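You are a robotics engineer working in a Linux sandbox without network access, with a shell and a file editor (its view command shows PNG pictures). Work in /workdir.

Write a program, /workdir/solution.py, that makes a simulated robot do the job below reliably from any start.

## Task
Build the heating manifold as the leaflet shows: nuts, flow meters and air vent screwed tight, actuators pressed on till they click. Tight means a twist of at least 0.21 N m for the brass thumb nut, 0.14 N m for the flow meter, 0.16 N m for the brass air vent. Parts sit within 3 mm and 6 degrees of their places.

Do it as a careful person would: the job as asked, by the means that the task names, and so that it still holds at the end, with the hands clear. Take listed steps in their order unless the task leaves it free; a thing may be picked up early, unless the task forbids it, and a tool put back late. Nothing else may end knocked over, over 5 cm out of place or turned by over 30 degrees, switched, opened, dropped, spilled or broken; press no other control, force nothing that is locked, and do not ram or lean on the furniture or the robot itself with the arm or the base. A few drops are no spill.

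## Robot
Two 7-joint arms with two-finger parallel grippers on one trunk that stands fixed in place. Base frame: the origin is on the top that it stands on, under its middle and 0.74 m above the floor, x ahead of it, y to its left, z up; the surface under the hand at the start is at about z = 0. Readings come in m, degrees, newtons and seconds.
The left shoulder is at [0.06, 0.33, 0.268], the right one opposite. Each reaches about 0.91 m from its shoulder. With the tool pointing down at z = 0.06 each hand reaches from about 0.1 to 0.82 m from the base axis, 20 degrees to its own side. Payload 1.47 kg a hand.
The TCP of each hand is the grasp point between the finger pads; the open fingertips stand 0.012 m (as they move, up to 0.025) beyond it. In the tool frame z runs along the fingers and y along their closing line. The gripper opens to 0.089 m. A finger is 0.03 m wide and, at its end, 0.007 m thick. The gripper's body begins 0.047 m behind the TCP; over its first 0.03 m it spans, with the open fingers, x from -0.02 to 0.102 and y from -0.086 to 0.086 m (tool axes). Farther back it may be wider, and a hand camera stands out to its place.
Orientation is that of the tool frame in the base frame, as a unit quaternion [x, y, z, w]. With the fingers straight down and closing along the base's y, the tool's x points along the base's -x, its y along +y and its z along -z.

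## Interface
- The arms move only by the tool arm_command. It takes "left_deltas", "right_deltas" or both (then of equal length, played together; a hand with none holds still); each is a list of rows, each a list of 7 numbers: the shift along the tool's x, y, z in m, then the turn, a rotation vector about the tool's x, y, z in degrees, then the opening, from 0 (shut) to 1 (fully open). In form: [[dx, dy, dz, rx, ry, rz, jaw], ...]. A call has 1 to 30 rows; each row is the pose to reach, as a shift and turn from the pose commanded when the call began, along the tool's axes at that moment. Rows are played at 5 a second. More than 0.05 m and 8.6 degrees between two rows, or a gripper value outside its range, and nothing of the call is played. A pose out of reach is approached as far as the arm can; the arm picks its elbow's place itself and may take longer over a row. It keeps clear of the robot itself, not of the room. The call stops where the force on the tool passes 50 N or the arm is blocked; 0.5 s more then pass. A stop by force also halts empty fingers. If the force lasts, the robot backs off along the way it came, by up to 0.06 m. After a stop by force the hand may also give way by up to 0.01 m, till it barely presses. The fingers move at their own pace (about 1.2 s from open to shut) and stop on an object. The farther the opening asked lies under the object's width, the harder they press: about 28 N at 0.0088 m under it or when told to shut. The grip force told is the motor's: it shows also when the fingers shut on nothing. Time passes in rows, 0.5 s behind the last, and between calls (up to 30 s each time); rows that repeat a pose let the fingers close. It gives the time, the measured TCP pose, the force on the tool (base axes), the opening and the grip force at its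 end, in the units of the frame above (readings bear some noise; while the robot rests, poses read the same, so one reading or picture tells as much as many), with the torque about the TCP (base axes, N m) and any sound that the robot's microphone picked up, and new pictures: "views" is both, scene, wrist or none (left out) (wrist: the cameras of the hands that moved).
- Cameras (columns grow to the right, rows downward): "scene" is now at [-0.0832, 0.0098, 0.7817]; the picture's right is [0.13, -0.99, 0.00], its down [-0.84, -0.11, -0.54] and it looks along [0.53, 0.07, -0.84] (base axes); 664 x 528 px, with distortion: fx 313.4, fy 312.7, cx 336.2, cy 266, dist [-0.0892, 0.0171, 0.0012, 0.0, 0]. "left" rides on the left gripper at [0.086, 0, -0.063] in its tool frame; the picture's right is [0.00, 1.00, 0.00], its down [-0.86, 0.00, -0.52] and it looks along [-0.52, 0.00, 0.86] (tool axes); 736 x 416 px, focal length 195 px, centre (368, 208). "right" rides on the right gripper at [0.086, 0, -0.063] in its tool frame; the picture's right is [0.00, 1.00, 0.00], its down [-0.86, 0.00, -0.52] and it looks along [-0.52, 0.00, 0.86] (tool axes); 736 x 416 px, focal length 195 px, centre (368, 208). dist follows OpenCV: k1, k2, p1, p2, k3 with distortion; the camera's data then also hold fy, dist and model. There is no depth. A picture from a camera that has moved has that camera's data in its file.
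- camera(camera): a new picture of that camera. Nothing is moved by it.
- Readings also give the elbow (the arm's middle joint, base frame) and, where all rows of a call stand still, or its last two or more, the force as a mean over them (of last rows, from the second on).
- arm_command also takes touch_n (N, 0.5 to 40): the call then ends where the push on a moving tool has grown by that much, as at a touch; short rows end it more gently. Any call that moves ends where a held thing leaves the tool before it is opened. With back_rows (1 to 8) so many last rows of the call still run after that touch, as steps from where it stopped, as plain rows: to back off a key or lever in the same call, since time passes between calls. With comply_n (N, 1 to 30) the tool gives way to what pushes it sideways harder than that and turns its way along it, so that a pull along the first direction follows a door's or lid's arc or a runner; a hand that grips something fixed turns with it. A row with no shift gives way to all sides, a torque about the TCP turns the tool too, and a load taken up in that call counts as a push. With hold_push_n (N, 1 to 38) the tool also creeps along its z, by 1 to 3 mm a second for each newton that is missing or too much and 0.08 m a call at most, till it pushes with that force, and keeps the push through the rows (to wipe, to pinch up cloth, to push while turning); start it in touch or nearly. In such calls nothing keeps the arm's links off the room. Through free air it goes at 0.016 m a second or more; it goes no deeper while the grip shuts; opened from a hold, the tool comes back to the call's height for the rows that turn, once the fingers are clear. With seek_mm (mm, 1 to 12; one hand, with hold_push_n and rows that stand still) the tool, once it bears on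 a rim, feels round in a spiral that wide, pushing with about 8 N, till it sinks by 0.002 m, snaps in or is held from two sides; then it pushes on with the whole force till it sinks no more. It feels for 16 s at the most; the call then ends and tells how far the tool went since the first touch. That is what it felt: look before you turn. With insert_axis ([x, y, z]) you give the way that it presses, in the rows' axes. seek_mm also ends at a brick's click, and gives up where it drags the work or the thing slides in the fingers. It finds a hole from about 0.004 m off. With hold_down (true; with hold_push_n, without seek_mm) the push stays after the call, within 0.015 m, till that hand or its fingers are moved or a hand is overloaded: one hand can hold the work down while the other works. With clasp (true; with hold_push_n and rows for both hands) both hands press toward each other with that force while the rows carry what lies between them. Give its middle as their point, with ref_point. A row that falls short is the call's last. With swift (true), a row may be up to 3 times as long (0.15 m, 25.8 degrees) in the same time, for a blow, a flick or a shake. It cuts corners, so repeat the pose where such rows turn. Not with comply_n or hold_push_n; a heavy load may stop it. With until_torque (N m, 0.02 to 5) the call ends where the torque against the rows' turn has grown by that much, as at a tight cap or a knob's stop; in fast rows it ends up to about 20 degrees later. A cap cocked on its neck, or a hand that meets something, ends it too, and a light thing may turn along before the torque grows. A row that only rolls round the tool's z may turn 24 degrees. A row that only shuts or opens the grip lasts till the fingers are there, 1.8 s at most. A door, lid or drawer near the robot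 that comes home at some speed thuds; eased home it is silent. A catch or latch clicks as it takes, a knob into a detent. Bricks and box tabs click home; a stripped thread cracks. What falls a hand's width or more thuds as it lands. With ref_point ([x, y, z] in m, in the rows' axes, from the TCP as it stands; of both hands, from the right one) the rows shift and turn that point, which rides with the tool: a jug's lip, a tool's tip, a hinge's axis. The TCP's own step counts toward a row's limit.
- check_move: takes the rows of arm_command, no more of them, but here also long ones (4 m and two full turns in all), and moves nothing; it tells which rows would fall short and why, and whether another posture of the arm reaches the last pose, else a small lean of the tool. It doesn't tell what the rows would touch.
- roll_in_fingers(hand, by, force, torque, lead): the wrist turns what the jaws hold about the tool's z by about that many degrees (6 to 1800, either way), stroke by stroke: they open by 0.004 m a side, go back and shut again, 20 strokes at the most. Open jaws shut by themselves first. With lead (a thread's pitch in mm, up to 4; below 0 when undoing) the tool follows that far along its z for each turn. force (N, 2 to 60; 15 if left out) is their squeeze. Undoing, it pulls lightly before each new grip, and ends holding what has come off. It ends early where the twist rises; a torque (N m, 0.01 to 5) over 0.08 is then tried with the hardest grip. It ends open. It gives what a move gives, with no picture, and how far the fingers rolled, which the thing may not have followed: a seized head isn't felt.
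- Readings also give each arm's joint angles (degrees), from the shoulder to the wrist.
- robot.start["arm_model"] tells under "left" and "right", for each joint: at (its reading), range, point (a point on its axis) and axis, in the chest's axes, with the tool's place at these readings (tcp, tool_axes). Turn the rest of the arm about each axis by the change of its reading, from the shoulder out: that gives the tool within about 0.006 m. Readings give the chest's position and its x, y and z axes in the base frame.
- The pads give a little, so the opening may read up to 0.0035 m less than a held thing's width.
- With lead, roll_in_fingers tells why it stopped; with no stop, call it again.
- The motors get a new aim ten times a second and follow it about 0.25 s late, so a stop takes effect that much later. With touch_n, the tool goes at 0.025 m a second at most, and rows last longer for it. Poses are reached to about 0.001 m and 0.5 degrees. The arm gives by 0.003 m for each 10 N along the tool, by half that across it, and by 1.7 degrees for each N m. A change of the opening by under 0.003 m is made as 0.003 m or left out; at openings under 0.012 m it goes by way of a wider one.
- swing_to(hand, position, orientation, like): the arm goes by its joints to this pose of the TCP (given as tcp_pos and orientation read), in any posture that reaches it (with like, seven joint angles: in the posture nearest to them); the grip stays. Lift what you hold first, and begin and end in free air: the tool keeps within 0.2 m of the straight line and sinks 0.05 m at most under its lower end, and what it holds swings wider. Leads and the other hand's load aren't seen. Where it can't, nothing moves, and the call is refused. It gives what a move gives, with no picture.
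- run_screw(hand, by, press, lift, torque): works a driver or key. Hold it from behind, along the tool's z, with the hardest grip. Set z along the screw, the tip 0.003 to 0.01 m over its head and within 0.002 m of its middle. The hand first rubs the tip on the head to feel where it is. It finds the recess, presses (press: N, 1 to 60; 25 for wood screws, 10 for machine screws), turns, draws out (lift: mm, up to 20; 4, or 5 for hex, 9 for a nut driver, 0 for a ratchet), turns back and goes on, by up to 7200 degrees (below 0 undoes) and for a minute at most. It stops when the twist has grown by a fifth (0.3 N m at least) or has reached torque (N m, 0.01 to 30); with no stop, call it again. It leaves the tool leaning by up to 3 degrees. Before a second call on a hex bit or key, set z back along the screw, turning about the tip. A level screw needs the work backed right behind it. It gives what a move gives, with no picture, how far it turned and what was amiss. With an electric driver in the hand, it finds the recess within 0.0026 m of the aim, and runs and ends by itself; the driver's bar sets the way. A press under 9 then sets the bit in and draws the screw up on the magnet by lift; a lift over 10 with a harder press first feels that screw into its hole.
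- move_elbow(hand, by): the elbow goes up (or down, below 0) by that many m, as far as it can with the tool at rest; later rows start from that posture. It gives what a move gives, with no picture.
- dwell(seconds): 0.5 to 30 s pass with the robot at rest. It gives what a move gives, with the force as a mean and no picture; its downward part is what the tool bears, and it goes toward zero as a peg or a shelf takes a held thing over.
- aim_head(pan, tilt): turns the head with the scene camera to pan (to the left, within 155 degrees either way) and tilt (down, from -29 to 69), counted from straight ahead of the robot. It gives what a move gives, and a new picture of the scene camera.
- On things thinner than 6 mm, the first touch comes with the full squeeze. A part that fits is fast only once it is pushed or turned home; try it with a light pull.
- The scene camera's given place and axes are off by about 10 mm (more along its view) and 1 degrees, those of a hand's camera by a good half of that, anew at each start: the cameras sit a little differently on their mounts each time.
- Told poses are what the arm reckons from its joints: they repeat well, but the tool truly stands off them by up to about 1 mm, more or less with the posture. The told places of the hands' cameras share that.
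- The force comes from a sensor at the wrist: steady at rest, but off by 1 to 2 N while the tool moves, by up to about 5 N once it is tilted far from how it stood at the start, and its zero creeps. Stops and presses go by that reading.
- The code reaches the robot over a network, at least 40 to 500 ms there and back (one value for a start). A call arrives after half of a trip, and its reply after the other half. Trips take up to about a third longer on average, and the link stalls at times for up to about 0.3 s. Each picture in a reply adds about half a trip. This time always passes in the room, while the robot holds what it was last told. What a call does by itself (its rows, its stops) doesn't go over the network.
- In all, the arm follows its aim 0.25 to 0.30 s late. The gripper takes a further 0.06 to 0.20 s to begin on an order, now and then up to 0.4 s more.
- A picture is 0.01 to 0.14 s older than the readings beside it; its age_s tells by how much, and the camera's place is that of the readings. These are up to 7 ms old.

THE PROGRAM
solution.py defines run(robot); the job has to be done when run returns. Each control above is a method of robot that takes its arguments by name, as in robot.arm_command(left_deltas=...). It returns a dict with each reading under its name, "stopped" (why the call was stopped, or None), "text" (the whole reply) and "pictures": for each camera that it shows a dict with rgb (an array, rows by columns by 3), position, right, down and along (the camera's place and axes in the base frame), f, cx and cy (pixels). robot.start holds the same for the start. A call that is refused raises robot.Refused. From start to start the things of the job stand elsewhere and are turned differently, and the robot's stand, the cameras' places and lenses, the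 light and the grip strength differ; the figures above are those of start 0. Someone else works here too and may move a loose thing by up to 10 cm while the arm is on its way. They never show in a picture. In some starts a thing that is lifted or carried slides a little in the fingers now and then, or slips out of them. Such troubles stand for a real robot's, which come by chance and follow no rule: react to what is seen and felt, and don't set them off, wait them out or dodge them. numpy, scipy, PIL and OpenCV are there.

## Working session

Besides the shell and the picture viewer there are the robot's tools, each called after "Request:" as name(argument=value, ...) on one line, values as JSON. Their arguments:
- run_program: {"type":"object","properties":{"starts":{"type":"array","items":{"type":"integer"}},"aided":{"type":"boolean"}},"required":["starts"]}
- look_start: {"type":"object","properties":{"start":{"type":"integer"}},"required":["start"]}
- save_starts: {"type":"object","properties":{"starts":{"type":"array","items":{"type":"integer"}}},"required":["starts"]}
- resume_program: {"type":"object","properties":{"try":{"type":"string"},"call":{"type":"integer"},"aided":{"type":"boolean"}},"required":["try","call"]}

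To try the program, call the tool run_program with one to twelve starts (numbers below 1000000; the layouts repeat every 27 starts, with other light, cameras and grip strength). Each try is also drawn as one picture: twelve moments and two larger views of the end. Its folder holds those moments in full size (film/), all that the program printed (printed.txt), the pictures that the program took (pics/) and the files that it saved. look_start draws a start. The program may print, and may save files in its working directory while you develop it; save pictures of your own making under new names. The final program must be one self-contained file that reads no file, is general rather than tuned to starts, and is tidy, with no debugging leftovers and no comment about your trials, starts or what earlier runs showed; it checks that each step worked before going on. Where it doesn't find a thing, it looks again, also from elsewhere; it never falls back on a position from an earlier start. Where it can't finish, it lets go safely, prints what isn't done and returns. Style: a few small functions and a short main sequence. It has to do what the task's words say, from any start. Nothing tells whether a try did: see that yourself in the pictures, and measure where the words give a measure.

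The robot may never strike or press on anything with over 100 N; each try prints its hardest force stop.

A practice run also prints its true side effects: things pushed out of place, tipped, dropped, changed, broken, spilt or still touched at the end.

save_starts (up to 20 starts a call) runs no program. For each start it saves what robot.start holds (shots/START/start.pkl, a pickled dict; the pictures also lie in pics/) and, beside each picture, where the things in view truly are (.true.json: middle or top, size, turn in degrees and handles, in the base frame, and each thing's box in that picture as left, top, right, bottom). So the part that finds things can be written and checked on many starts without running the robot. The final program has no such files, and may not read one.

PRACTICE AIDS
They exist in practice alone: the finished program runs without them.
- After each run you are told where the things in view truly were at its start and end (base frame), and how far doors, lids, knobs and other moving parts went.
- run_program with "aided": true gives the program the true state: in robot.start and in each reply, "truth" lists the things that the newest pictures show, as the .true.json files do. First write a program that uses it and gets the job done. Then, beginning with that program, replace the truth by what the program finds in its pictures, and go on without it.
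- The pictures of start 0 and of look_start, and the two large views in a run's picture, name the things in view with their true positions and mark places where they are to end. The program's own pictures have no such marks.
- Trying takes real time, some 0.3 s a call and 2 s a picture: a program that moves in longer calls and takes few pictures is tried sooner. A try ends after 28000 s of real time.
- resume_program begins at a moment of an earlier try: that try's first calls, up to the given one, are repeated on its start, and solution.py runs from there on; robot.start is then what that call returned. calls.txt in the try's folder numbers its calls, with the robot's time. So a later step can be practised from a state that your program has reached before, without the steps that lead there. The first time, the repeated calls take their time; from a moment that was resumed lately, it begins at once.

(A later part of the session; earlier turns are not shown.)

Request:
run_program(starts=[390,391,392,393,394,395,396,397,398,399,400,401])

```text
start 390: the program ran to its end; ended at 2393 s after 873 calls; force stops 0; side effects: none; picture: runs/033_start390/film.png
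truly, at the start (base frame, m): red flow bar middle [0.433, 0.404, 0.048], turned -139.0 degrees; blue return bar middle [0.408, 0.245, 0.051], turned 0.0 degrees; clamp strap middle [0.234, 0.098, 0.014], turned -36.0 degrees; clamp strap middle [0.237, -0.068, 0.014], turned 141.0 degrees; red lock collar middle [0.396, -0.362, 0.016], turned 118.0 degrees; red lock collar middle [0.332, -0.434, 0.014], turned -12.0 degrees; red lock collar middle [0.2, -0.358, 0.012], turned -155.0 degrees; red thermometer middle [0.261, -0.251, 0.025], turned 103.0 degrees; blue thermometer middle [0.254, -0.437, 0.016], turned 18.0 degrees; brass thumb nut middle [0.216, 0.208, 0.016], turned -135.0 degrees; brass thumb nut middle [0.548, -0.335, 0.016], turned -158.0 degrees; flow meter middle [0.194, -0.295, 0.016], turned -154.0 degrees; flow meter middle [0.407, -0.417, 0.018], turned 161.0 degrees; flow meter middle [0.493, -0.399, 0.02], turned -82.0 degrees; brass air vent middle [0.091, -0.196, 0.016], turned -172.0 degrees; white actuator middle [0.287, -0.341, 0.03], turned 58.0 degrees
truly, at the end (base frame, m): red flow bar middle [0.454, -0.001, 0.06], turned -90.0 degrees; blue return bar middle [0.364, 0.0, 0.06], turned -90.0 degrees; clamp strap middle [0.41, 0.088, 0.079], turned -90.0 degrees; clamp strap middle [0.408, -0.088, 0.079], turned 90.0 degrees; red lock collar middle [0.454, 0.05, 0.102], turned 77.0 degrees; red lock collar middle [0.454, -0.001, 0.102], turned 26.0 degrees; red lock collar middle [0.454, -0.051, 0.102], turned 176.0 degrees; red thermometer middle [0.453, -0.128, 0.094], turned 104.0 degrees; blue thermometer middle [0.365, -0.128, 0.094], turned 27.0 degrees; brass thumb nut middle [0.408, -0.088, 0.094], turned 172.0 degrees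; brass thumb nut middle [0.409, 0.088, 0.094], turned 161.0 degrees; flow meter middle [0.454, -0.001, 0.112], turned 105.0 degrees; flow meter middle [0.454, 0.049, 0.112], turned -96.0 degrees; flow meter middle [0.453, -0.051, 0.112], turned -73.0 degrees; brass air vent middle [0.454, 0.127, 0.109], turned 180.0 degrees; white actuator middle [0.364, -0.05, 0.107], turned -103.0 degrees
Trying again, as the fingers did not close on the nut.
Trying again, as the fingers did not close on the meter.
The manifold is built.

start 391: the program ran to its end; ended at 2092 s after 776 calls; force stops 0; side effects: none; picture: runs/033_start391/film.png
truly, at the start (base frame, m): red flow bar middle [0.406, 0.372, 0.047], turned -12.0 degrees; blue return bar middle [0.408, 0.195, 0.051], turned 0.0 degrees; clamp strap middle [0.228, 0.043, 0.013], turned -106.0 degrees; clamp strap middle [0.23, -0.051, 0.013], turned -85.0 degrees; red lock collar middle [0.21, -0.171, 0.016], turned -43.0 degrees; red lock collar middle [0.241, -0.414, 0.016], turned 171.0 degrees; red lock collar middle [0.309, -0.464, 0.016], turned 128.0 degrees; red thermometer middle [0.44, -0.386, 0.025], turned 39.0 degrees; blue thermometer middle [0.322, -0.304, 0.025], turned -9.0 degrees; brass thumb nut middle [0.258, 0.15, 0.016], turned -90.0 degrees; flow meter middle [0.46, -0.565, 0.011], turned -126.0 degrees; flow meter middle [0.198, -0.284, 0.015], turned -133.0 degrees; flow meter middle [0.317, -0.244, 0.02], turned -150.0 degrees; brass air vent middle [0.412, -0.262, 0.024], turned -2.0 degrees; white actuator middle [0.543, -0.432, 0.03], turned 143.0 degrees; white actuator middle [0.309, -0.379, 0.03], turned 93.0 degrees
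truly, at the end (base frame, m): red flow bar middle [0.455, -0.05, 0.06], turned -90.0 degrees; blue return bar middle [0.365, -0.051, 0.06], turned -90.0 degrees; clamp strap middle [0.411, -0.139, 0.079], turned -90.0 degrees; clamp strap middle [0.409, 0.038, 0.079], turned -90.0 degrees; red lock collar middle [0.455, -0.05, 0.102], turned -79.0 degrees; red lock collar middle [0.455, -0.101, 0.102], turned 137.0 degrees; red lock collar middle [0.454, 0.001, 0.102], turned 92.0 degrees; red thermometer middle [0.456, -0.179, 0.094], turned 37.0 degrees; blue thermometer middle [0.366, -0.179, 0.094], turned -3.0 degrees; brass thumb nut middle [0.409, 0.037, 0.094], turned -126.0 degrees; brass thumb nut middle [0.41, -0.139, 0.094], turned -154.0 degrees; flow meter middle [0.455, 0.0, 0.112], turned 98.0 degrees; flow meter middle [0.455, -0.1, 0.112], turned 13.0 degrees; flow meter middle [0.455, -0.05, 0.112], turned 134.0 degrees; brass air vent middle [0.454, 0.078, 0.109], turned -80.0 degrees; white actuator middle [0.365, -0.001, 0.107], turned -116.0 degrees
The manifold is built.

start 392: the program ran to its end; ended at 2156 s after 798 calls; force stops 0; side effects: none; picture: runs/033_start392/film.png
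truly, at the start (base frame, m): red flow bar middle [0.358, 0.335, 0.051], turned 0.0 degrees; blue return bar middle [0.321, 0.414, 0.047], turned -6.0 degrees; clamp strap middle [0.378, 0.226, 0.017], turned -150.0 degrees; clamp strap middle [0.163, 0.146, 0.012], turned -80.0 degrees; red lock collar middle [0.284, -0.279, 0.016], turned 52.0 degrees; red lock collar middle [0.287, -0.348, 0.016], turned -91.0 degrees; red lock collar middle [0.219, -0.108, 0.016], turned -15.0 degrees; red thermometer middle [0.162, -0.352, 0.025], turned 93.0 degrees; blue thermometer middle [0.356, -0.266, 0.025], turned 160.0 degrees; brass thumb nut middle [0.206, 0.243, 0.016], turned 139.0 degrees; brass thumb nut middle [0.442, -0.191, 0.016], turned 88.0 degrees; flow meter middle [0.29, -0.215, 0.02], turned 165.0 degrees; flow meter middle [0.367, -0.212, 0.02], turned -91.0 degrees; flow meter middle [0.226, -0.246, 0.02], turned -145.0 degrees; brass air vent middle [0.484, -0.287, 0.025], turned -94.0 degrees; white actuator middle [0.375, -0.349, 0.03], turned 112.0 degrees
truly, at the end (base frame, m): red flow bar middle [0.404, -0.001, 0.06], turned -90.0 degrees; blue return bar middle [0.314, -0.001, 0.06], turned -90.0 degrees; clamp strap middle [0.36, 0.087, 0.079], turned -90.0 degrees; clamp strap middle [0.359, -0.088, 0.079], turned -90.0 degrees; red lock collar middle [0.404, -0.001, 0.102], turned 14.0 degrees; red lock collar middle [0.405, -0.051, 0.102], turned -140.0 degrees; red lock collar middle [0.405, 0.05, 0.102], turned -21.0 degrees; red thermometer middle [0.405, -0.129, 0.094], turned 78.0 degrees; blue thermometer middle [0.313, -0.128, 0.094], turned 163.0 degrees; brass thumb nut middle [0.358, -0.088, 0.094], turned 107.0 degrees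; brass thumb nut middle [0.358, 0.088, 0.094], turned 48.0 degrees; flow meter middle [0.404, -0.051, 0.112], turned -64.0 degrees; flow meter middle [0.404, -0.001, 0.112], turned -109.0 degrees; flow meter middle [0.404, 0.049, 0.112], turned -58.0 degrees; brass air vent middle [0.404, 0.127, 0.109], turned 177.0 degrees; white actuator middle [0.314, -0.001, 0.107], turned -73.0 degrees
Trying again, as the fingers did not close on the strap.
The manifold is built.

start 393: the program ran to its end; ended at 2660 s after 922 calls; force stops 0; side effects: none; picture: runs/033_start393/film.png
truly, at the start (base frame, m): red flow bar middle [0.342, 0.398, 0.05], turned -21.0 degrees; blue return bar middle [0.408, 0.295, 0.051], turned 0.0 degrees; clamp strap middle [0.241, 0.149, 0.017], turned -165.0 degrees; clamp strap middle [0.257, -0.133, 0.017], turned -14.0 degrees; red lock collar middle [0.374, -0.141, 0.016], turned -34.0 degrees; red lock collar middle [0.328, -0.253, 0.016], turned -90.0 degrees; red lock collar middle [0.457, -0.275, 0.016], turned 73.0 degrees; red thermometer middle [0.573, -0.334, 0.025], turned 57.0 degrees; blue thermometer middle [0.464, -0.439, 0.016], turned 161.0 degrees; brass thumb nut middle [0.217, 0.293, 0.016], turned 53.0 degrees; brass thumb nut middle [0.332, -0.308, 0.016], turned 4.0 degrees; flow meter middle [0.403, -0.301, 0.02], turned 4.0 degrees; flow meter middle [0.158, -0.258, 0.011], turned -44.0 degrees; flow meter middle [0.259, -0.257, 0.02], turned -164.0 degrees; brass air vent middle [0.19, -0.143, 0.02], turned -177.0 degrees; white actuator middle [0.372, -0.394, 0.026], turned -114.0 degrees
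truly, at the end (base frame, m): red flow bar middle [0.454, 0.05, 0.06], turned -90.0 degrees; blue return bar middle [0.364, 0.05, 0.06], turned -90.0 degrees; clamp strap middle [0.41, 0.139, 0.079], turned -91.0 degrees; clamp strap middle [0.409, -0.038, 0.079], turned -90.0 degrees; red lock collar middle [0.454, -0.001, 0.102], turned -44.0 degrees; red lock collar middle [0.454, 0.1, 0.102], turned -54.0 degrees; red lock collar middle [0.454, 0.05, 0.102], turned 67.0 degrees; red thermometer middle [0.454, -0.078, 0.094], turned 65.0 degrees; blue thermometer middle [0.364, -0.078, 0.094], turned -54.0 degrees; brass thumb nut middle [0.408, -0.038, 0.094], turned 21.0 degrees; brass thumb nut middle [0.408, 0.138, 0.094], turned -34.0 degrees; flow meter middle [0.454, 0.1, 0.112], turned -73.0 degrees; flow meter middle [0.454, 0.0, 0.112], turned 0.0 degrees; flow meter middle [0.454, 0.05, 0.112], turned -96.0 degrees; brass air vent middle [0.454, 0.178, 0.109], turned 85.0 degrees; white actuator middle [0.364, 0.1, 0.107], turned -53.0 degrees
Trying again, as the strap slipped.
Trying again, as the meter slipped.
Trying again, as the fingers did not close on the collar.
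Trying again, as the actuator slipped.
Trying again, as the actuator slipped.
Trying again, as the actuator slipped.
The manifold is built.

start 394: the program ran to its end; ended at 2465 s after 804 calls; force stops 0; side effects: none; picture: runs/033_start394/film.png
truly, at the start (base frame, m): red flow bar middle [0.318, 0.486, 0.048], turned -39.0 degrees; blue return bar middle [0.358, 0.345, 0.051], turned 0.0 degrees; clamp strap middle [0.173, 0.196, 0.017], turned -162.0 degrees; clamp strap middle [0.234, 0.068, 0.017], turned -1.0 degrees; red lock collar middle [0.174, 0.025, 0.016], turned 35.0 degrees; red lock collar middle [0.3, -0.337, 0.013], turned -11.0 degrees; red lock collar middle [0.364, -0.266, 0.016], turned -75.0 degrees; red thermometer middle [0.395, -0.344, 0.012], turned -173.0 degrees; blue thermometer middle [0.366, -0.205, 0.025], turned 172.0 degrees; brass thumb nut middle [0.272, 0.291, 0.016], turned -22.0 degrees; brass thumb nut middle [0.23, -0.259, 0.016], turned 131.0 degrees; flow meter middle [0.477, -0.28, 0.02], turned 171.0 degrees; flow meter middle [0.149, -0.117, 0.015], turned -115.0 degrees; flow meter middle [0.21, -0.201, 0.02], turned -162.0 degrees; brass air vent middle [0.454, -0.347, 0.02], turned -89.0 degrees; white actuator middle [0.268, -0.096, 0.03], turned -37.0 degrees
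truly, at the end (base frame, m): red flow bar middle [0.404, 0.1, 0.06], turned -91.0 degrees; blue return bar middle [0.314, 0.1, 0.06], turned -90.0 degrees; clamp strap middle [0.36, 0.188, 0.079], turned -90.0 degrees; clamp strap middle [0.359, 0.01, 0.079], turned -91.0 degrees; red lock collar middle [0.404, 0.1, 0.102], turned 76.0 degrees; red lock collar middle [0.403, 0.05, 0.102], turned 38.0 degrees; red lock collar middle [0.405, 0.15, 0.102], turned -107.0 degrees; red thermometer middle [0.403, -0.028, 0.094], turned -163.0 degrees; blue thermometer middle [0.314, -0.028, 0.094], turned 169.0 degrees; brass thumb nut middle [0.359, 0.188, 0.094], turned -49.0 degrees; brass thumb nut middle [0.358, 0.012, 0.094], turned 104.0 degrees; flow meter middle [0.403, 0.05, 0.112], turned -121.0 degrees; flow meter middle [0.404, 0.15, 0.112], turned -126.0 degrees; flow meter middle [0.404, 0.1, 0.112], turned 80.0 degrees; brass air vent middle [0.405, 0.228, 0.109], turned -80.0 degrees; white actuator middle [0.314, 0.1, 0.107], turned -119.0 degrees
Trying again, as the fingers did not close on the strap.
The manifold is built.

start 395: the program ran to its end; ended at 2186 s after 792 calls; force stops 1, the hardest at 50 N; side effects: none; picture: runs/033_start395/film.png
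truly, at the start (base frame, m): red flow bar middle [0.434, 0.289, 0.048], turned -2.0 degrees; blue return bar middle [0.408, 0.245, 0.051], turned 0.0 degrees; clamp strap middle [0.2, 0.143, 0.012], turned 77.0 degrees; clamp strap middle [0.203, 0.081, 0.012], turned -99.0 degrees; red lock collar middle [0.423, -0.436, 0.013], turned -105.0 degrees; red lock collar middle [0.222, -0.148, 0.016], turned 75.0 degrees; red thermometer middle [0.289, -0.443, 0.016], turned -53.0 degrees; blue thermometer middle [0.569, -0.279, 0.025], turned -109.0 degrees; brass thumb nut middle [0.281, 0.357, 0.016], turned -23.0 degrees; brass thumb nut middle [0.319, -0.187, 0.016], turned 13.0 degrees; flow meter middle [0.311, -0.377, 0.02], turned 179.0 degrees; flow meter middle [0.219, -0.336, 0.018], turned -85.0 degrees; flow meter middle [0.319, -0.317, 0.02], turned -157.0 degrees; brass air vent middle [0.253, -0.199, 0.025], turned 88.0 degrees; white actuator middle [0.233, 0.013, 0.03], turned 74.0 degrees; white actuator middle [0.55, -0.355, 0.03], turned 25.0 degrees
truly, at the end (base frame, m): red flow bar middle [0.453, 0.001, 0.06], turned -90.0 degrees; blue return bar middle [0.364, 0.0, 0.06], turned -90.0 degrees; clamp strap middle [0.41, -0.087, 0.079], turned 90.0 degrees; clamp strap middle [0.409, 0.089, 0.079], turned -90.0 degrees; red lock collar middle [0.454, 0.0, 0.102], turned -134.0 degrees; red lock collar middle [0.454, -0.05, 0.102], turned -75.0 degrees; red lock collar middle [0.453, 0.05, 0.102], turned 84.0 degrees; red thermometer middle [0.454, -0.127, 0.094], turned -48.0 degrees; blue thermometer middle [0.365, -0.127, 0.094], turned -116.0 degrees; brass thumb nut middle [0.408, -0.088, 0.094], turned -56.0 degrees; brass thumb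 nut middle [0.408, 0.088, 0.094], turned -22.0 degrees; flow meter middle [0.453, 0.001, 0.112], turned -94.0 degrees; flow meter middle [0.453, -0.049, 0.112], turned -92.0 degrees; flow meter middle [0.453, 0.051, 0.112], turned -106.0 degrees; brass air vent middle [0.453, 0.129, 0.109], turned 90.0 degrees; white actuator middle [0.364, 0.0, 0.107], turned 109.0 degrees
The manifold is built.

start 396: the program ran to its end; ended at 4104 s after 1714 calls; force stops 0; side effects: mf head2 on the floor; picture: runs/033_start396/film.png
truly, at the start (base frame, m): red flow bar middle [0.385, 0.493, 0.048], turned -40.0 degrees; blue return bar middle [0.358, 0.345, 0.051], turned 0.0 degrees; clamp strap middle [0.168, 0.368, 0.017], turned 178.0 degrees; clamp strap middle [0.193, -0.019, 0.013], turned 86.0 degrees; red lock collar middle [0.426, -0.337, 0.013], turned -180.0 degrees; red lock collar middle [0.456, -0.256, 0.016], turned -17.0 degrees; red lock collar middle [0.257, -0.339, 0.012], turned 14.0 degrees; red thermometer middle [0.481, -0.342, 0.016], turned -53.0 degrees; blue thermometer middle [0.333, -0.339, 0.016], turned 68.0 degrees; brass thumb nut middle [0.172, 0.035, 0.016], turned -1.0 degrees; brass thumb nut middle [0.149, -0.124, 0.011], turned -162.0 degrees; flow meter middle [0.3, -0.236, 0.02], turned -23.0 degrees; flow meter middle [0.204, -0.307, 0.02], turned 164.0 degrees; flow meter middle [0.152, -0.221, 0.015], turned -65.0 degrees; brass air vent middle [0.379, -0.265, 0.025], turned -64.0 degrees; white actuator middle [0.363, -0.128, 0.03], turned 45.0 degrees
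truly, at the end (base frame, m): red flow bar middle [0.402, 0.101, 0.061], turned -90.0 degrees; blue return bar middle [0.313, 0.085, 0.06], turned -90.0 degrees; clamp strap middle [0.359, 0.011, 0.08], turned 92.0 degrees; clamp strap middle [0.359, 0.188, 0.079], turned 90.0 degrees; red lock collar middle [0.402, 0.102, 0.102], turned -163.0 degrees; red lock collar middle [0.402, 0.151, 0.102], turned -2.0 degrees; red lock collar middle [0.402, 0.051, 0.102], turned -82.0 degrees; red thermometer middle [0.481, -0.342, 0.016], turned -53.0 degrees; blue thermometer middle [0.333, -0.339, 0.016], turned 68.0 degrees; brass thumb nut middle [0.358, 0.188, 0.094], turned -38.0 degrees; brass thumb nut middle [0.358, 0.012, 0.096], turned -6.0 degrees; flow meter middle [0.402, 0.151, 0.112], turned -77.0 degrees; flow meter middle [0.402, 0.101, 0.112], turned -119.0 degrees; flow meter middle [0.402, 0.051, 0.112], turned -59.0 degrees; brass air vent middle [0.402, 0.229, 0.109], turned -52.0 degrees; white actuator middle [0.192, 0.061, 0.035], turned -73.0 degrees
Trying again, as no strap was found that can be taken.
Trying again, as no strap was found that can be taken.
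Trying again, as the strap does not sit on its seat.
Trying again, as the nut did not get tight.
Trying again, as the actuator did not slide onto its seat.
Trying again, as the actuator did not slide onto its seat.
Trying again, as the actuator did not slide onto its seat.
Trying again, as the actuator slipped.
Trying again, as the actuator did not slide onto its seat.
Trying again, as the actuator does not sit on its seat.
Trying again, as the actuator slipped.
Trying again, as a part is lost.
Trying again, as a part is lost.
Trying again, as the actuator does not sit on its seat.
Trying again, as a part is lost.
Trying again, as a part is lost.
Trying again, as the actuator did not slide onto its seat.
Stopped: a part is lost.
Not done: actuator, actuator, actuator, red thermometer, blue thermometer

start 397: the program ran to its end; ended at 2256 s after 781 calls; force stops 0; side effects: none; picture: runs/033_start397/film.png
truly, at the start (base frame, m): red flow bar middle [0.32, 0.383, 0.047], turned 175.0 degrees; blue return bar middle [0.34, 0.248, 0.05], turned 1.0 degrees; clamp strap middle [0.242, 0.035, 0.013], turned -75.0 degrees; clamp strap middle [0.203, -0.215, 0.013], turned 8.0 degrees; red lock collar middle [0.37, -0.301, 0.016], turned 113.0 degrees; red lock collar middle [0.543, -0.346, 0.016], turned 34.0 degrees; red lock collar middle [0.454, -0.44, 0.012], turned -139.0 degrees; red thermometer middle [0.484, -0.304, 0.027], turned -7.0 degrees; blue thermometer middle [0.528, -0.44, 0.016], turned -127.0 degrees; brass thumb nut middle [0.406, 0.319, 0.016], turned 7.0 degrees; brass thumb nut middle [0.221, -0.111, 0.016], turned -72.0 degrees; flow meter middle [0.197, -0.356, 0.016], turned -168.0 degrees; flow meter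 middle [0.45, -0.206, 0.02], turned -141.0 degrees; flow meter middle [0.405, -0.436, 0.016], turned -62.0 degrees; brass air vent middle [0.293, -0.029, 0.025], turned 68.0 degrees; white actuator middle [0.275, -0.254, 0.03], turned 43.0 degrees
truly, at the end (base frame, m): red flow bar middle [0.454, 0.0, 0.06], turned -90.0 degrees; blue return bar middle [0.364, 0.001, 0.06], turned -90.0 degrees; clamp strap middle [0.41, 0.088, 0.079], turned -90.0 degrees; clamp strap middle [0.409, -0.089, 0.079], turned 90.0 degrees; red lock collar middle [0.454, 0.0, 0.102], turned 131.0 degrees; red lock collar middle [0.454, 0.05, 0.102], turned 74.0 degrees; red lock collar middle [0.454, -0.05, 0.102], turned -142.0 degrees; red thermometer middle [0.454, -0.128, 0.094], turned 144.0 degrees; blue thermometer middle [0.365, -0.127, 0.094], turned -135.0 degrees; brass thumb nut middle [0.408, 0.088, 0.094], turned -27.0 degrees; brass thumb nut middle [0.408, -0.088, 0.094], turned -112.0 degrees; flow meter middle [0.454, -0.05, 0.112], turned -113.0 degrees; flow meter middle [0.454, 0.05, 0.112], turned -99.0 degrees; flow meter middle [0.454, 0.0, 0.112], turned -47.0 degrees; brass air vent middle [0.454, 0.128, 0.109], turned -101.0 degrees; white actuator middle [0.364, 0.051, 0.107], turned -95.0 degrees
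The manifold is built.

start 398: the program ran to its end; ended at 2141 s after 783 calls; force stops 0; side effects: none; picture: runs/033_start398/film.png
truly, at the start (base frame, m): red flow bar middle [0.39, 0.506, 0.048], turned 21.0 degrees; blue return bar middle [0.364, 0.381, 0.051], turned 172.0 degrees; clamp strap middle [0.153, 0.193, 0.013], turned -166.0 degrees; clamp strap middle [0.193, 0.022, 0.014], turned -62.0 degrees; red lock collar middle [0.45, -0.307, 0.016], turned -53.0 degrees; red lock collar middle [0.291, -0.243, 0.016], turned -99.0 degrees; red lock collar middle [0.383, -0.335, 0.013], turned -110.0 degrees; red thermometer middle [0.522, -0.259, 0.025], turned -39.0 degrees; blue thermometer middle [0.274, -0.342, 0.016], turned -60.0 degrees; brass thumb nut middle [0.4, 0.29, 0.016], turned -2.0 degrees; brass thumb nut middle [0.228, -0.169, 0.016], turned 57.0 degrees; flow meter middle [0.178, -0.218, 0.02], turned -64.0 degrees; flow meter middle [0.5, -0.155, 0.02], turned 171.0 degrees; flow meter middle [0.147, -0.164, 0.016], turned -158.0 degrees; brass air vent middle [0.428, -0.12, 0.037], turned -90.0 degrees; white actuator middle [0.363, -0.213, 0.03], turned -102.0 degrees
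truly, at the end (base frame, m): red flow bar middle [0.404, 0.1, 0.06], turned -90.0 degrees; blue return bar middle [0.314, 0.1, 0.06], turned -90.0 degrees; clamp strap middle [0.359, 0.011, 0.079], turned -90.0 degrees; clamp strap middle [0.36, 0.187, 0.079], turned -90.0 degrees; red lock collar middle [0.404, 0.151, 0.102], turned -60.0 degrees; red lock collar middle [0.404, 0.1, 0.102], turned -111.0 degrees; red lock collar middle [0.404, 0.05, 0.102], turned -68.0 degrees; red thermometer middle [0.404, -0.028, 0.094], turned -34.0 degrees; blue thermometer middle [0.314, -0.029, 0.094], turned -62.0 degrees; brass thumb nut middle [0.358, 0.188, 0.094], turned -103.0 degrees; brass thumb nut middle [0.358, 0.012, 0.094], turned 24.0 degrees; flow meter middle [0.403, 0.05, 0.112], turned 103.0 degrees; flow meter middle [0.404, 0.15, 0.112], turned -96.0 degrees; flow meter middle [0.404, 0.1, 0.112], turned 108.0 degrees; brass air vent middle [0.404, 0.228, 0.109], turned -88.0 degrees; white actuator middle [0.314, 0.15, 0.107], turned -167.0 degrees
Trying again, as there is no room for the left hand.
The manifold is built.

start 399: the program ran to its end; ended at 2349 s after 844 calls; force stops 0; side effects: none; picture: runs/033_start399/film.png
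truly, at the start (base frame, m): red flow bar middle [0.408, 0.335, 0.051], turned 0.0 degrees; blue return bar middle [0.408, 0.245, 0.051], turned 0.0 degrees; clamp strap middle [0.221, 0.081, 0.012], turned 68.0 degrees; clamp strap middle [0.268, -0.085, 0.017], turned 0.0 degrees; red lock collar middle [0.333, -0.325, 0.016], turned -43.0 degrees; red lock collar middle [0.499, -0.446, 0.011], turned -24.0 degrees; red lock collar middle [0.461, -0.202, 0.016], turned -89.0 degrees; red thermometer middle [0.562, -0.379, 0.025], turned 106.0 degrees; blue thermometer middle [0.262, -0.401, 0.025], turned -123.0 degrees; brass thumb nut middle [0.343, 0.379, 0.016], turned -88.0 degrees; brass thumb nut middle [0.195, -0.3, 0.009], turned 59.0 degrees; flow meter middle [0.529, -0.261, 0.02], turned -74.0 degrees; flow meter middle [0.503, -0.342, 0.02], turned 147.0 degrees; flow meter middle [0.351, -0.191, 0.02], turned 152.0 degrees; brass air vent middle [0.434, -0.348, 0.025], turned 80.0 degrees; white actuator middle [0.262, -0.241, 0.03], turned -12.0 degrees
truly, at the end (base frame, m): red flow bar middle [0.454, 0.0, 0.06], turned -90.0 degrees; blue return bar middle [0.364, 0.002, 0.06], turned -90.0 degrees; clamp strap middle [0.41, -0.089, 0.079], turned 89.0 degrees; clamp strap middle [0.409, 0.089, 0.079], turned 90.0 degrees; red lock collar middle [0.455, 0.049, 0.102], turned -71.0 degrees; red lock collar middle [0.454, -0.051, 0.102], turned -23.0 degrees; red lock collar middle [0.455, 0.0, 0.102], turned -90.0 degrees; red thermometer middle [0.455, -0.129, 0.094], turned 113.0 degrees; blue thermometer middle [0.365, -0.126, 0.094], turned -126.0 degrees; brass thumb nut middle [0.408, 0.088, 0.094], turned -121.0 degrees; brass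 thumb nut middle [0.408, -0.088, 0.094], turned -17.0 degrees; flow meter middle [0.454, 0.0, 0.112], turned -107.0 degrees; flow meter middle [0.454, -0.05, 0.112], turned -102.0 degrees; flow meter middle [0.454, 0.05, 0.112], turned -104.0 degrees; brass air vent middle [0.454, 0.128, 0.109], turned 173.0 degrees; white actuator middle [0.364, 0.002, 0.107], turned -26.0 degrees
Trying again, as the fingers did not close on the actuator.
The manifold is built.

start 400: the program ran to its end; ended at 2518 s after 765 calls; force stops 0; side effects: none; picture: runs/033_start400/film.png
truly, at the start (base frame, m): red flow bar middle [0.45, 0.473, 0.047], turned -25.0 degrees; blue return bar middle [0.408, 0.295, 0.051], turned 0.0 degrees; clamp strap middle [0.211, 0.09, 0.017], turned 0.0 degrees; clamp strap middle [0.268, -0.035, 0.017], turned 0.0 degrees; red lock collar middle [0.367, -0.151, 0.016], turned -25.0 degrees; red lock collar middle [0.335, -0.395, 0.011], turned -62.0 degrees; red lock collar middle [0.449, -0.185, 0.016], turned -80.0 degrees; red thermometer middle [0.277, -0.359, 0.025], turned -20.0 degrees; blue thermometer middle [0.215, -0.224, 0.025], turned -97.0 degrees; brass thumb nut middle [0.287, 0.195, 0.016], turned -90.0 degrees; brass thumb nut middle [0.284, -0.158, 0.016], turned 85.0 degrees; flow meter middle [0.203, -0.374, 0.016], turned 80.0 degrees; flow meter middle [0.297, -0.286, 0.02], turned -93.0 degrees; flow meter middle [0.442, -0.254, 0.02], turned -168.0 degrees; brass air vent middle [0.535, -0.214, 0.025], turned -47.0 degrees; white actuator middle [0.393, -0.325, 0.03], turned -58.0 degrees
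truly, at the end (base frame, m): red flow bar middle [0.454, 0.049, 0.06], turned -90.0 degrees; blue return bar middle [0.364, 0.05, 0.06], turned -90.0 degrees; clamp strap middle [0.41, 0.138, 0.079], turned 90.0 degrees; clamp strap middle [0.409, -0.038, 0.079], turned 90.0 degrees; red lock collar middle [0.454, 0.049, 0.102], turned -19.0 degrees; red lock collar middle [0.454, 0.0, 0.102], turned -77.0 degrees; red lock collar middle [0.455, 0.099, 0.102], turned -48.0 degrees; red thermometer middle [0.454, -0.079, 0.094], turned -14.0 degrees; blue thermometer middle [0.365, -0.078, 0.094], turned -89.0 degrees; brass thumb nut middle [0.408, -0.038, 0.094], turned -119.0 degrees; brass thumb nut middle [0.408, 0.138, 0.094], turned 51.0 degrees; flow meter middle [0.454, 0.049, 0.112], turned 135.0 degrees; flow meter middle [0.454, 0.099, 0.112], turned -77.0 degrees; flow meter middle [0.453, -0.001, 0.112], turned -76.0 degrees; brass air vent middle [0.454, 0.177, 0.109], turned -146.0 degrees; white actuator middle [0.364, 0.05, 0.107], turned -86.0 degrees
The manifold is built.

start 401: the program ran to its end; ended at 2388 s after 807 calls; force stops 0; side effects: none; picture: runs/033_start401/film.png
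truly, at the start (base frame, m): red flow bar middle [0.408, 0.385, 0.051], turned 0.0 degrees; blue return bar middle [0.392, 0.306, 0.051], turned -5.0 degrees; clamp strap middle [0.229, 0.112, 0.013], turned 113.0 degrees; clamp strap middle [0.194, -0.333, 0.01], turned -164.0 degrees; red lock collar middle [0.223, -0.199, 0.016], turned 114.0 degrees; red lock collar middle [0.395, -0.19, 0.016], turned -5.0 degrees; red lock collar middle [0.472, -0.365, 0.016], turned -143.0 degrees; red thermometer middle [0.558, -0.241, 0.025], turned 102.0 degrees; blue thermometer middle [0.296, -0.238, 0.025], turned -96.0 degrees; brass thumb nut middle [0.341, 0.448, 0.016], turned 11.0 degrees; brass thumb nut middle [0.336, -0.154, 0.016], turned 54.0 degrees; flow meter middle [0.248, -0.407, 0.014], turned -138.0 degrees; flow meter middle [0.471, -0.287, 0.02], turned -53.0 degrees; flow meter middle [0.418, -0.456, 0.011], turned -33.0 degrees; brass air vent middle [0.496, -0.145, 0.024], turned 57.0 degrees; white actuator middle [0.389, -0.315, 0.03], turned -174.0 degrees
truly, at the end (base frame, m): red flow bar middle [0.454, 0.05, 0.06], turned -90.0 degrees; blue return bar middle [0.364, 0.051, 0.06], turned -90.0 degrees; clamp strap middle [0.409, 0.138, 0.079], turned 90.0 degrees; clamp strap middle [0.408, -0.039, 0.079], turned 90.0 degrees; red lock collar middle [0.454, 0.05, 0.102], turned 74.0 degrees; red lock collar middle [0.454, 0.1, 0.102], turned -35.0 degrees; red lock collar middle [0.454, 0.0, 0.102], turned -150.0 degrees; red thermometer middle [0.454, -0.078, 0.094], turned 94.0 degrees; blue thermometer middle [0.364, -0.077, 0.094], turned -101.0 degrees; brass thumb nut middle [0.408, -0.038, 0.094], turned -29.0 degrees;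 brass thumb nut middle [0.408, 0.138, 0.094], turned 15.0 degrees; flow meter middle [0.454, 0.0, 0.112], turned -15.0 degrees; flow meter middle [0.454, 0.1, 0.112], turned -75.0 degrees; flow meter middle [0.454, 0.05, 0.112], turned -82.0 degrees; brass air vent middle [0.454, 0.178, 0.109], turned -52.0 degrees; white actuator middle [0.363, 0.001, 0.107], turned -149.0 degrees
Trying again, as the strap slipped.
Trying again, as the fingers did not close on the collar.
The manifold is built.
```

```bash
cd /workdir; ls runs/033_start396 | head; ls runs/033_start396/pics | wc -l; sed -n 95,330p runs/033_start396/calls.txt | cut -c1-150 | head -20
```

```text
calls.txt
film
film.png
pics
printed.txt
solution.py
808
95 232.1 s camera
96 233.9 s arm_command
97 236.9 s arm_command
98 238.2 s arm_command
99 239.6 s arm_command
100 243.3 s arm_command
101 243.5 s camera
102 249.6 s arm_command
103 249.7 s camera
104 254.3 s arm_command
105 255.3 s arm_command
106 258.7 s arm_command
107 260.2 s arm_command
108 261.6 s arm_command
109 262.7 s arm_command
110 263.7 s arm_command
111 264.9 s arm_command
112 266.4 s arm_command
113 273.1 s arm_command
114 275.9 s arm_command
```

View /workdir/runs/033_start396/film.png

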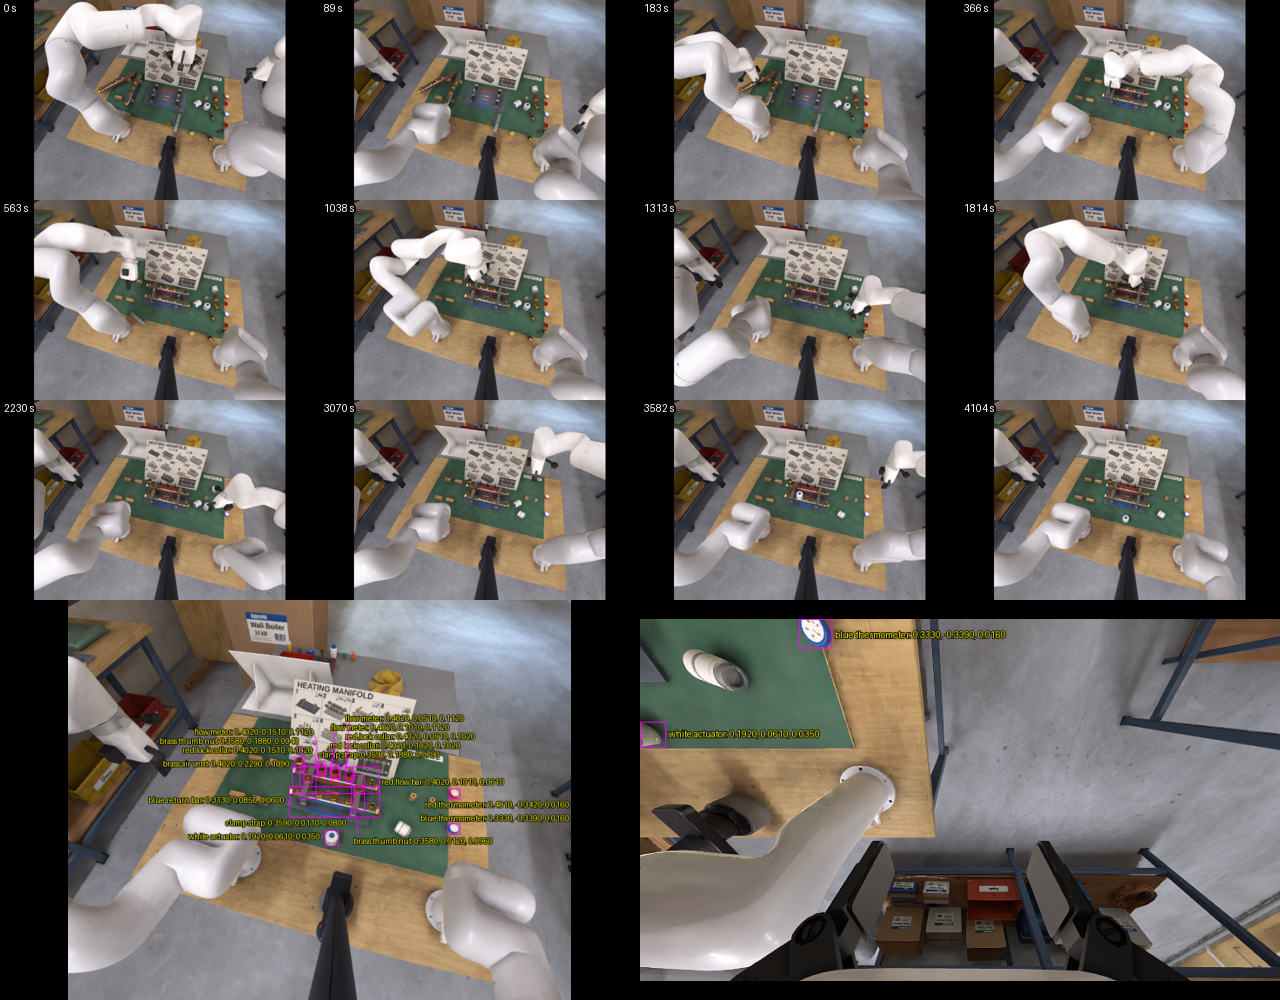

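```bash
cd /workdir; cat runs/033_start396/printed.txt | head -80; wc -l runs/033_start396/calls.txt; ls runs/033_start396; sed -n 1,20p runs/033_start396/calls.txt
```

```text
Trying again, as no strap was found that can be taken.
Trying again, as no strap was found that can be taken.
Trying again, as the strap does not sit on its seat.
Trying again, as the nut did not get tight.
Trying again, as the actuator did not slide onto its seat.
Trying again, as the actuator did not slide onto its seat.
Trying again, as the actuator did not slide onto its seat.
Trying again, as the actuator slipped.
Trying again, as the actuator did not slide onto its seat.
Trying again, as the actuator does not sit on its seat.
Trying again, as the actuator slipped.
Trying again, as a part is lost.
Trying again, as a part is lost.
Trying again, as the actuator does not sit on its seat.
Trying again, as a part is lost.
Trying again, as a part is lost.
Trying again, as the actuator did not slide onto its seat.
Stopped: a part is lost.
Not done: actuator, actuator, actuator, red thermometer, blue thermometer
1714 runs/033_start396/calls.txt
calls.txt
film
film.png
pics
printed.txt
solution.py
1 1.1 s dwell
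2 2.2 s dwell
3 8.7 s arm_command
4 10.3 s arm_command
5 11.8 s arm_command
6 11.9 s camera
7 19.2 s arm_command
8 21.8 s arm_command
9 21.9 s camera
10 25.8 s arm_command
11 25.9 s camera
12 31.0 s arm_command
13 31.1 s camera
14 38.2 s arm_command
15 39.9 s arm_command
16 46.1 s arm_command
17 46.2 s camera
18 53.5 s arm_command
19 56.1 s arm_command
20 56.2 s camera
```

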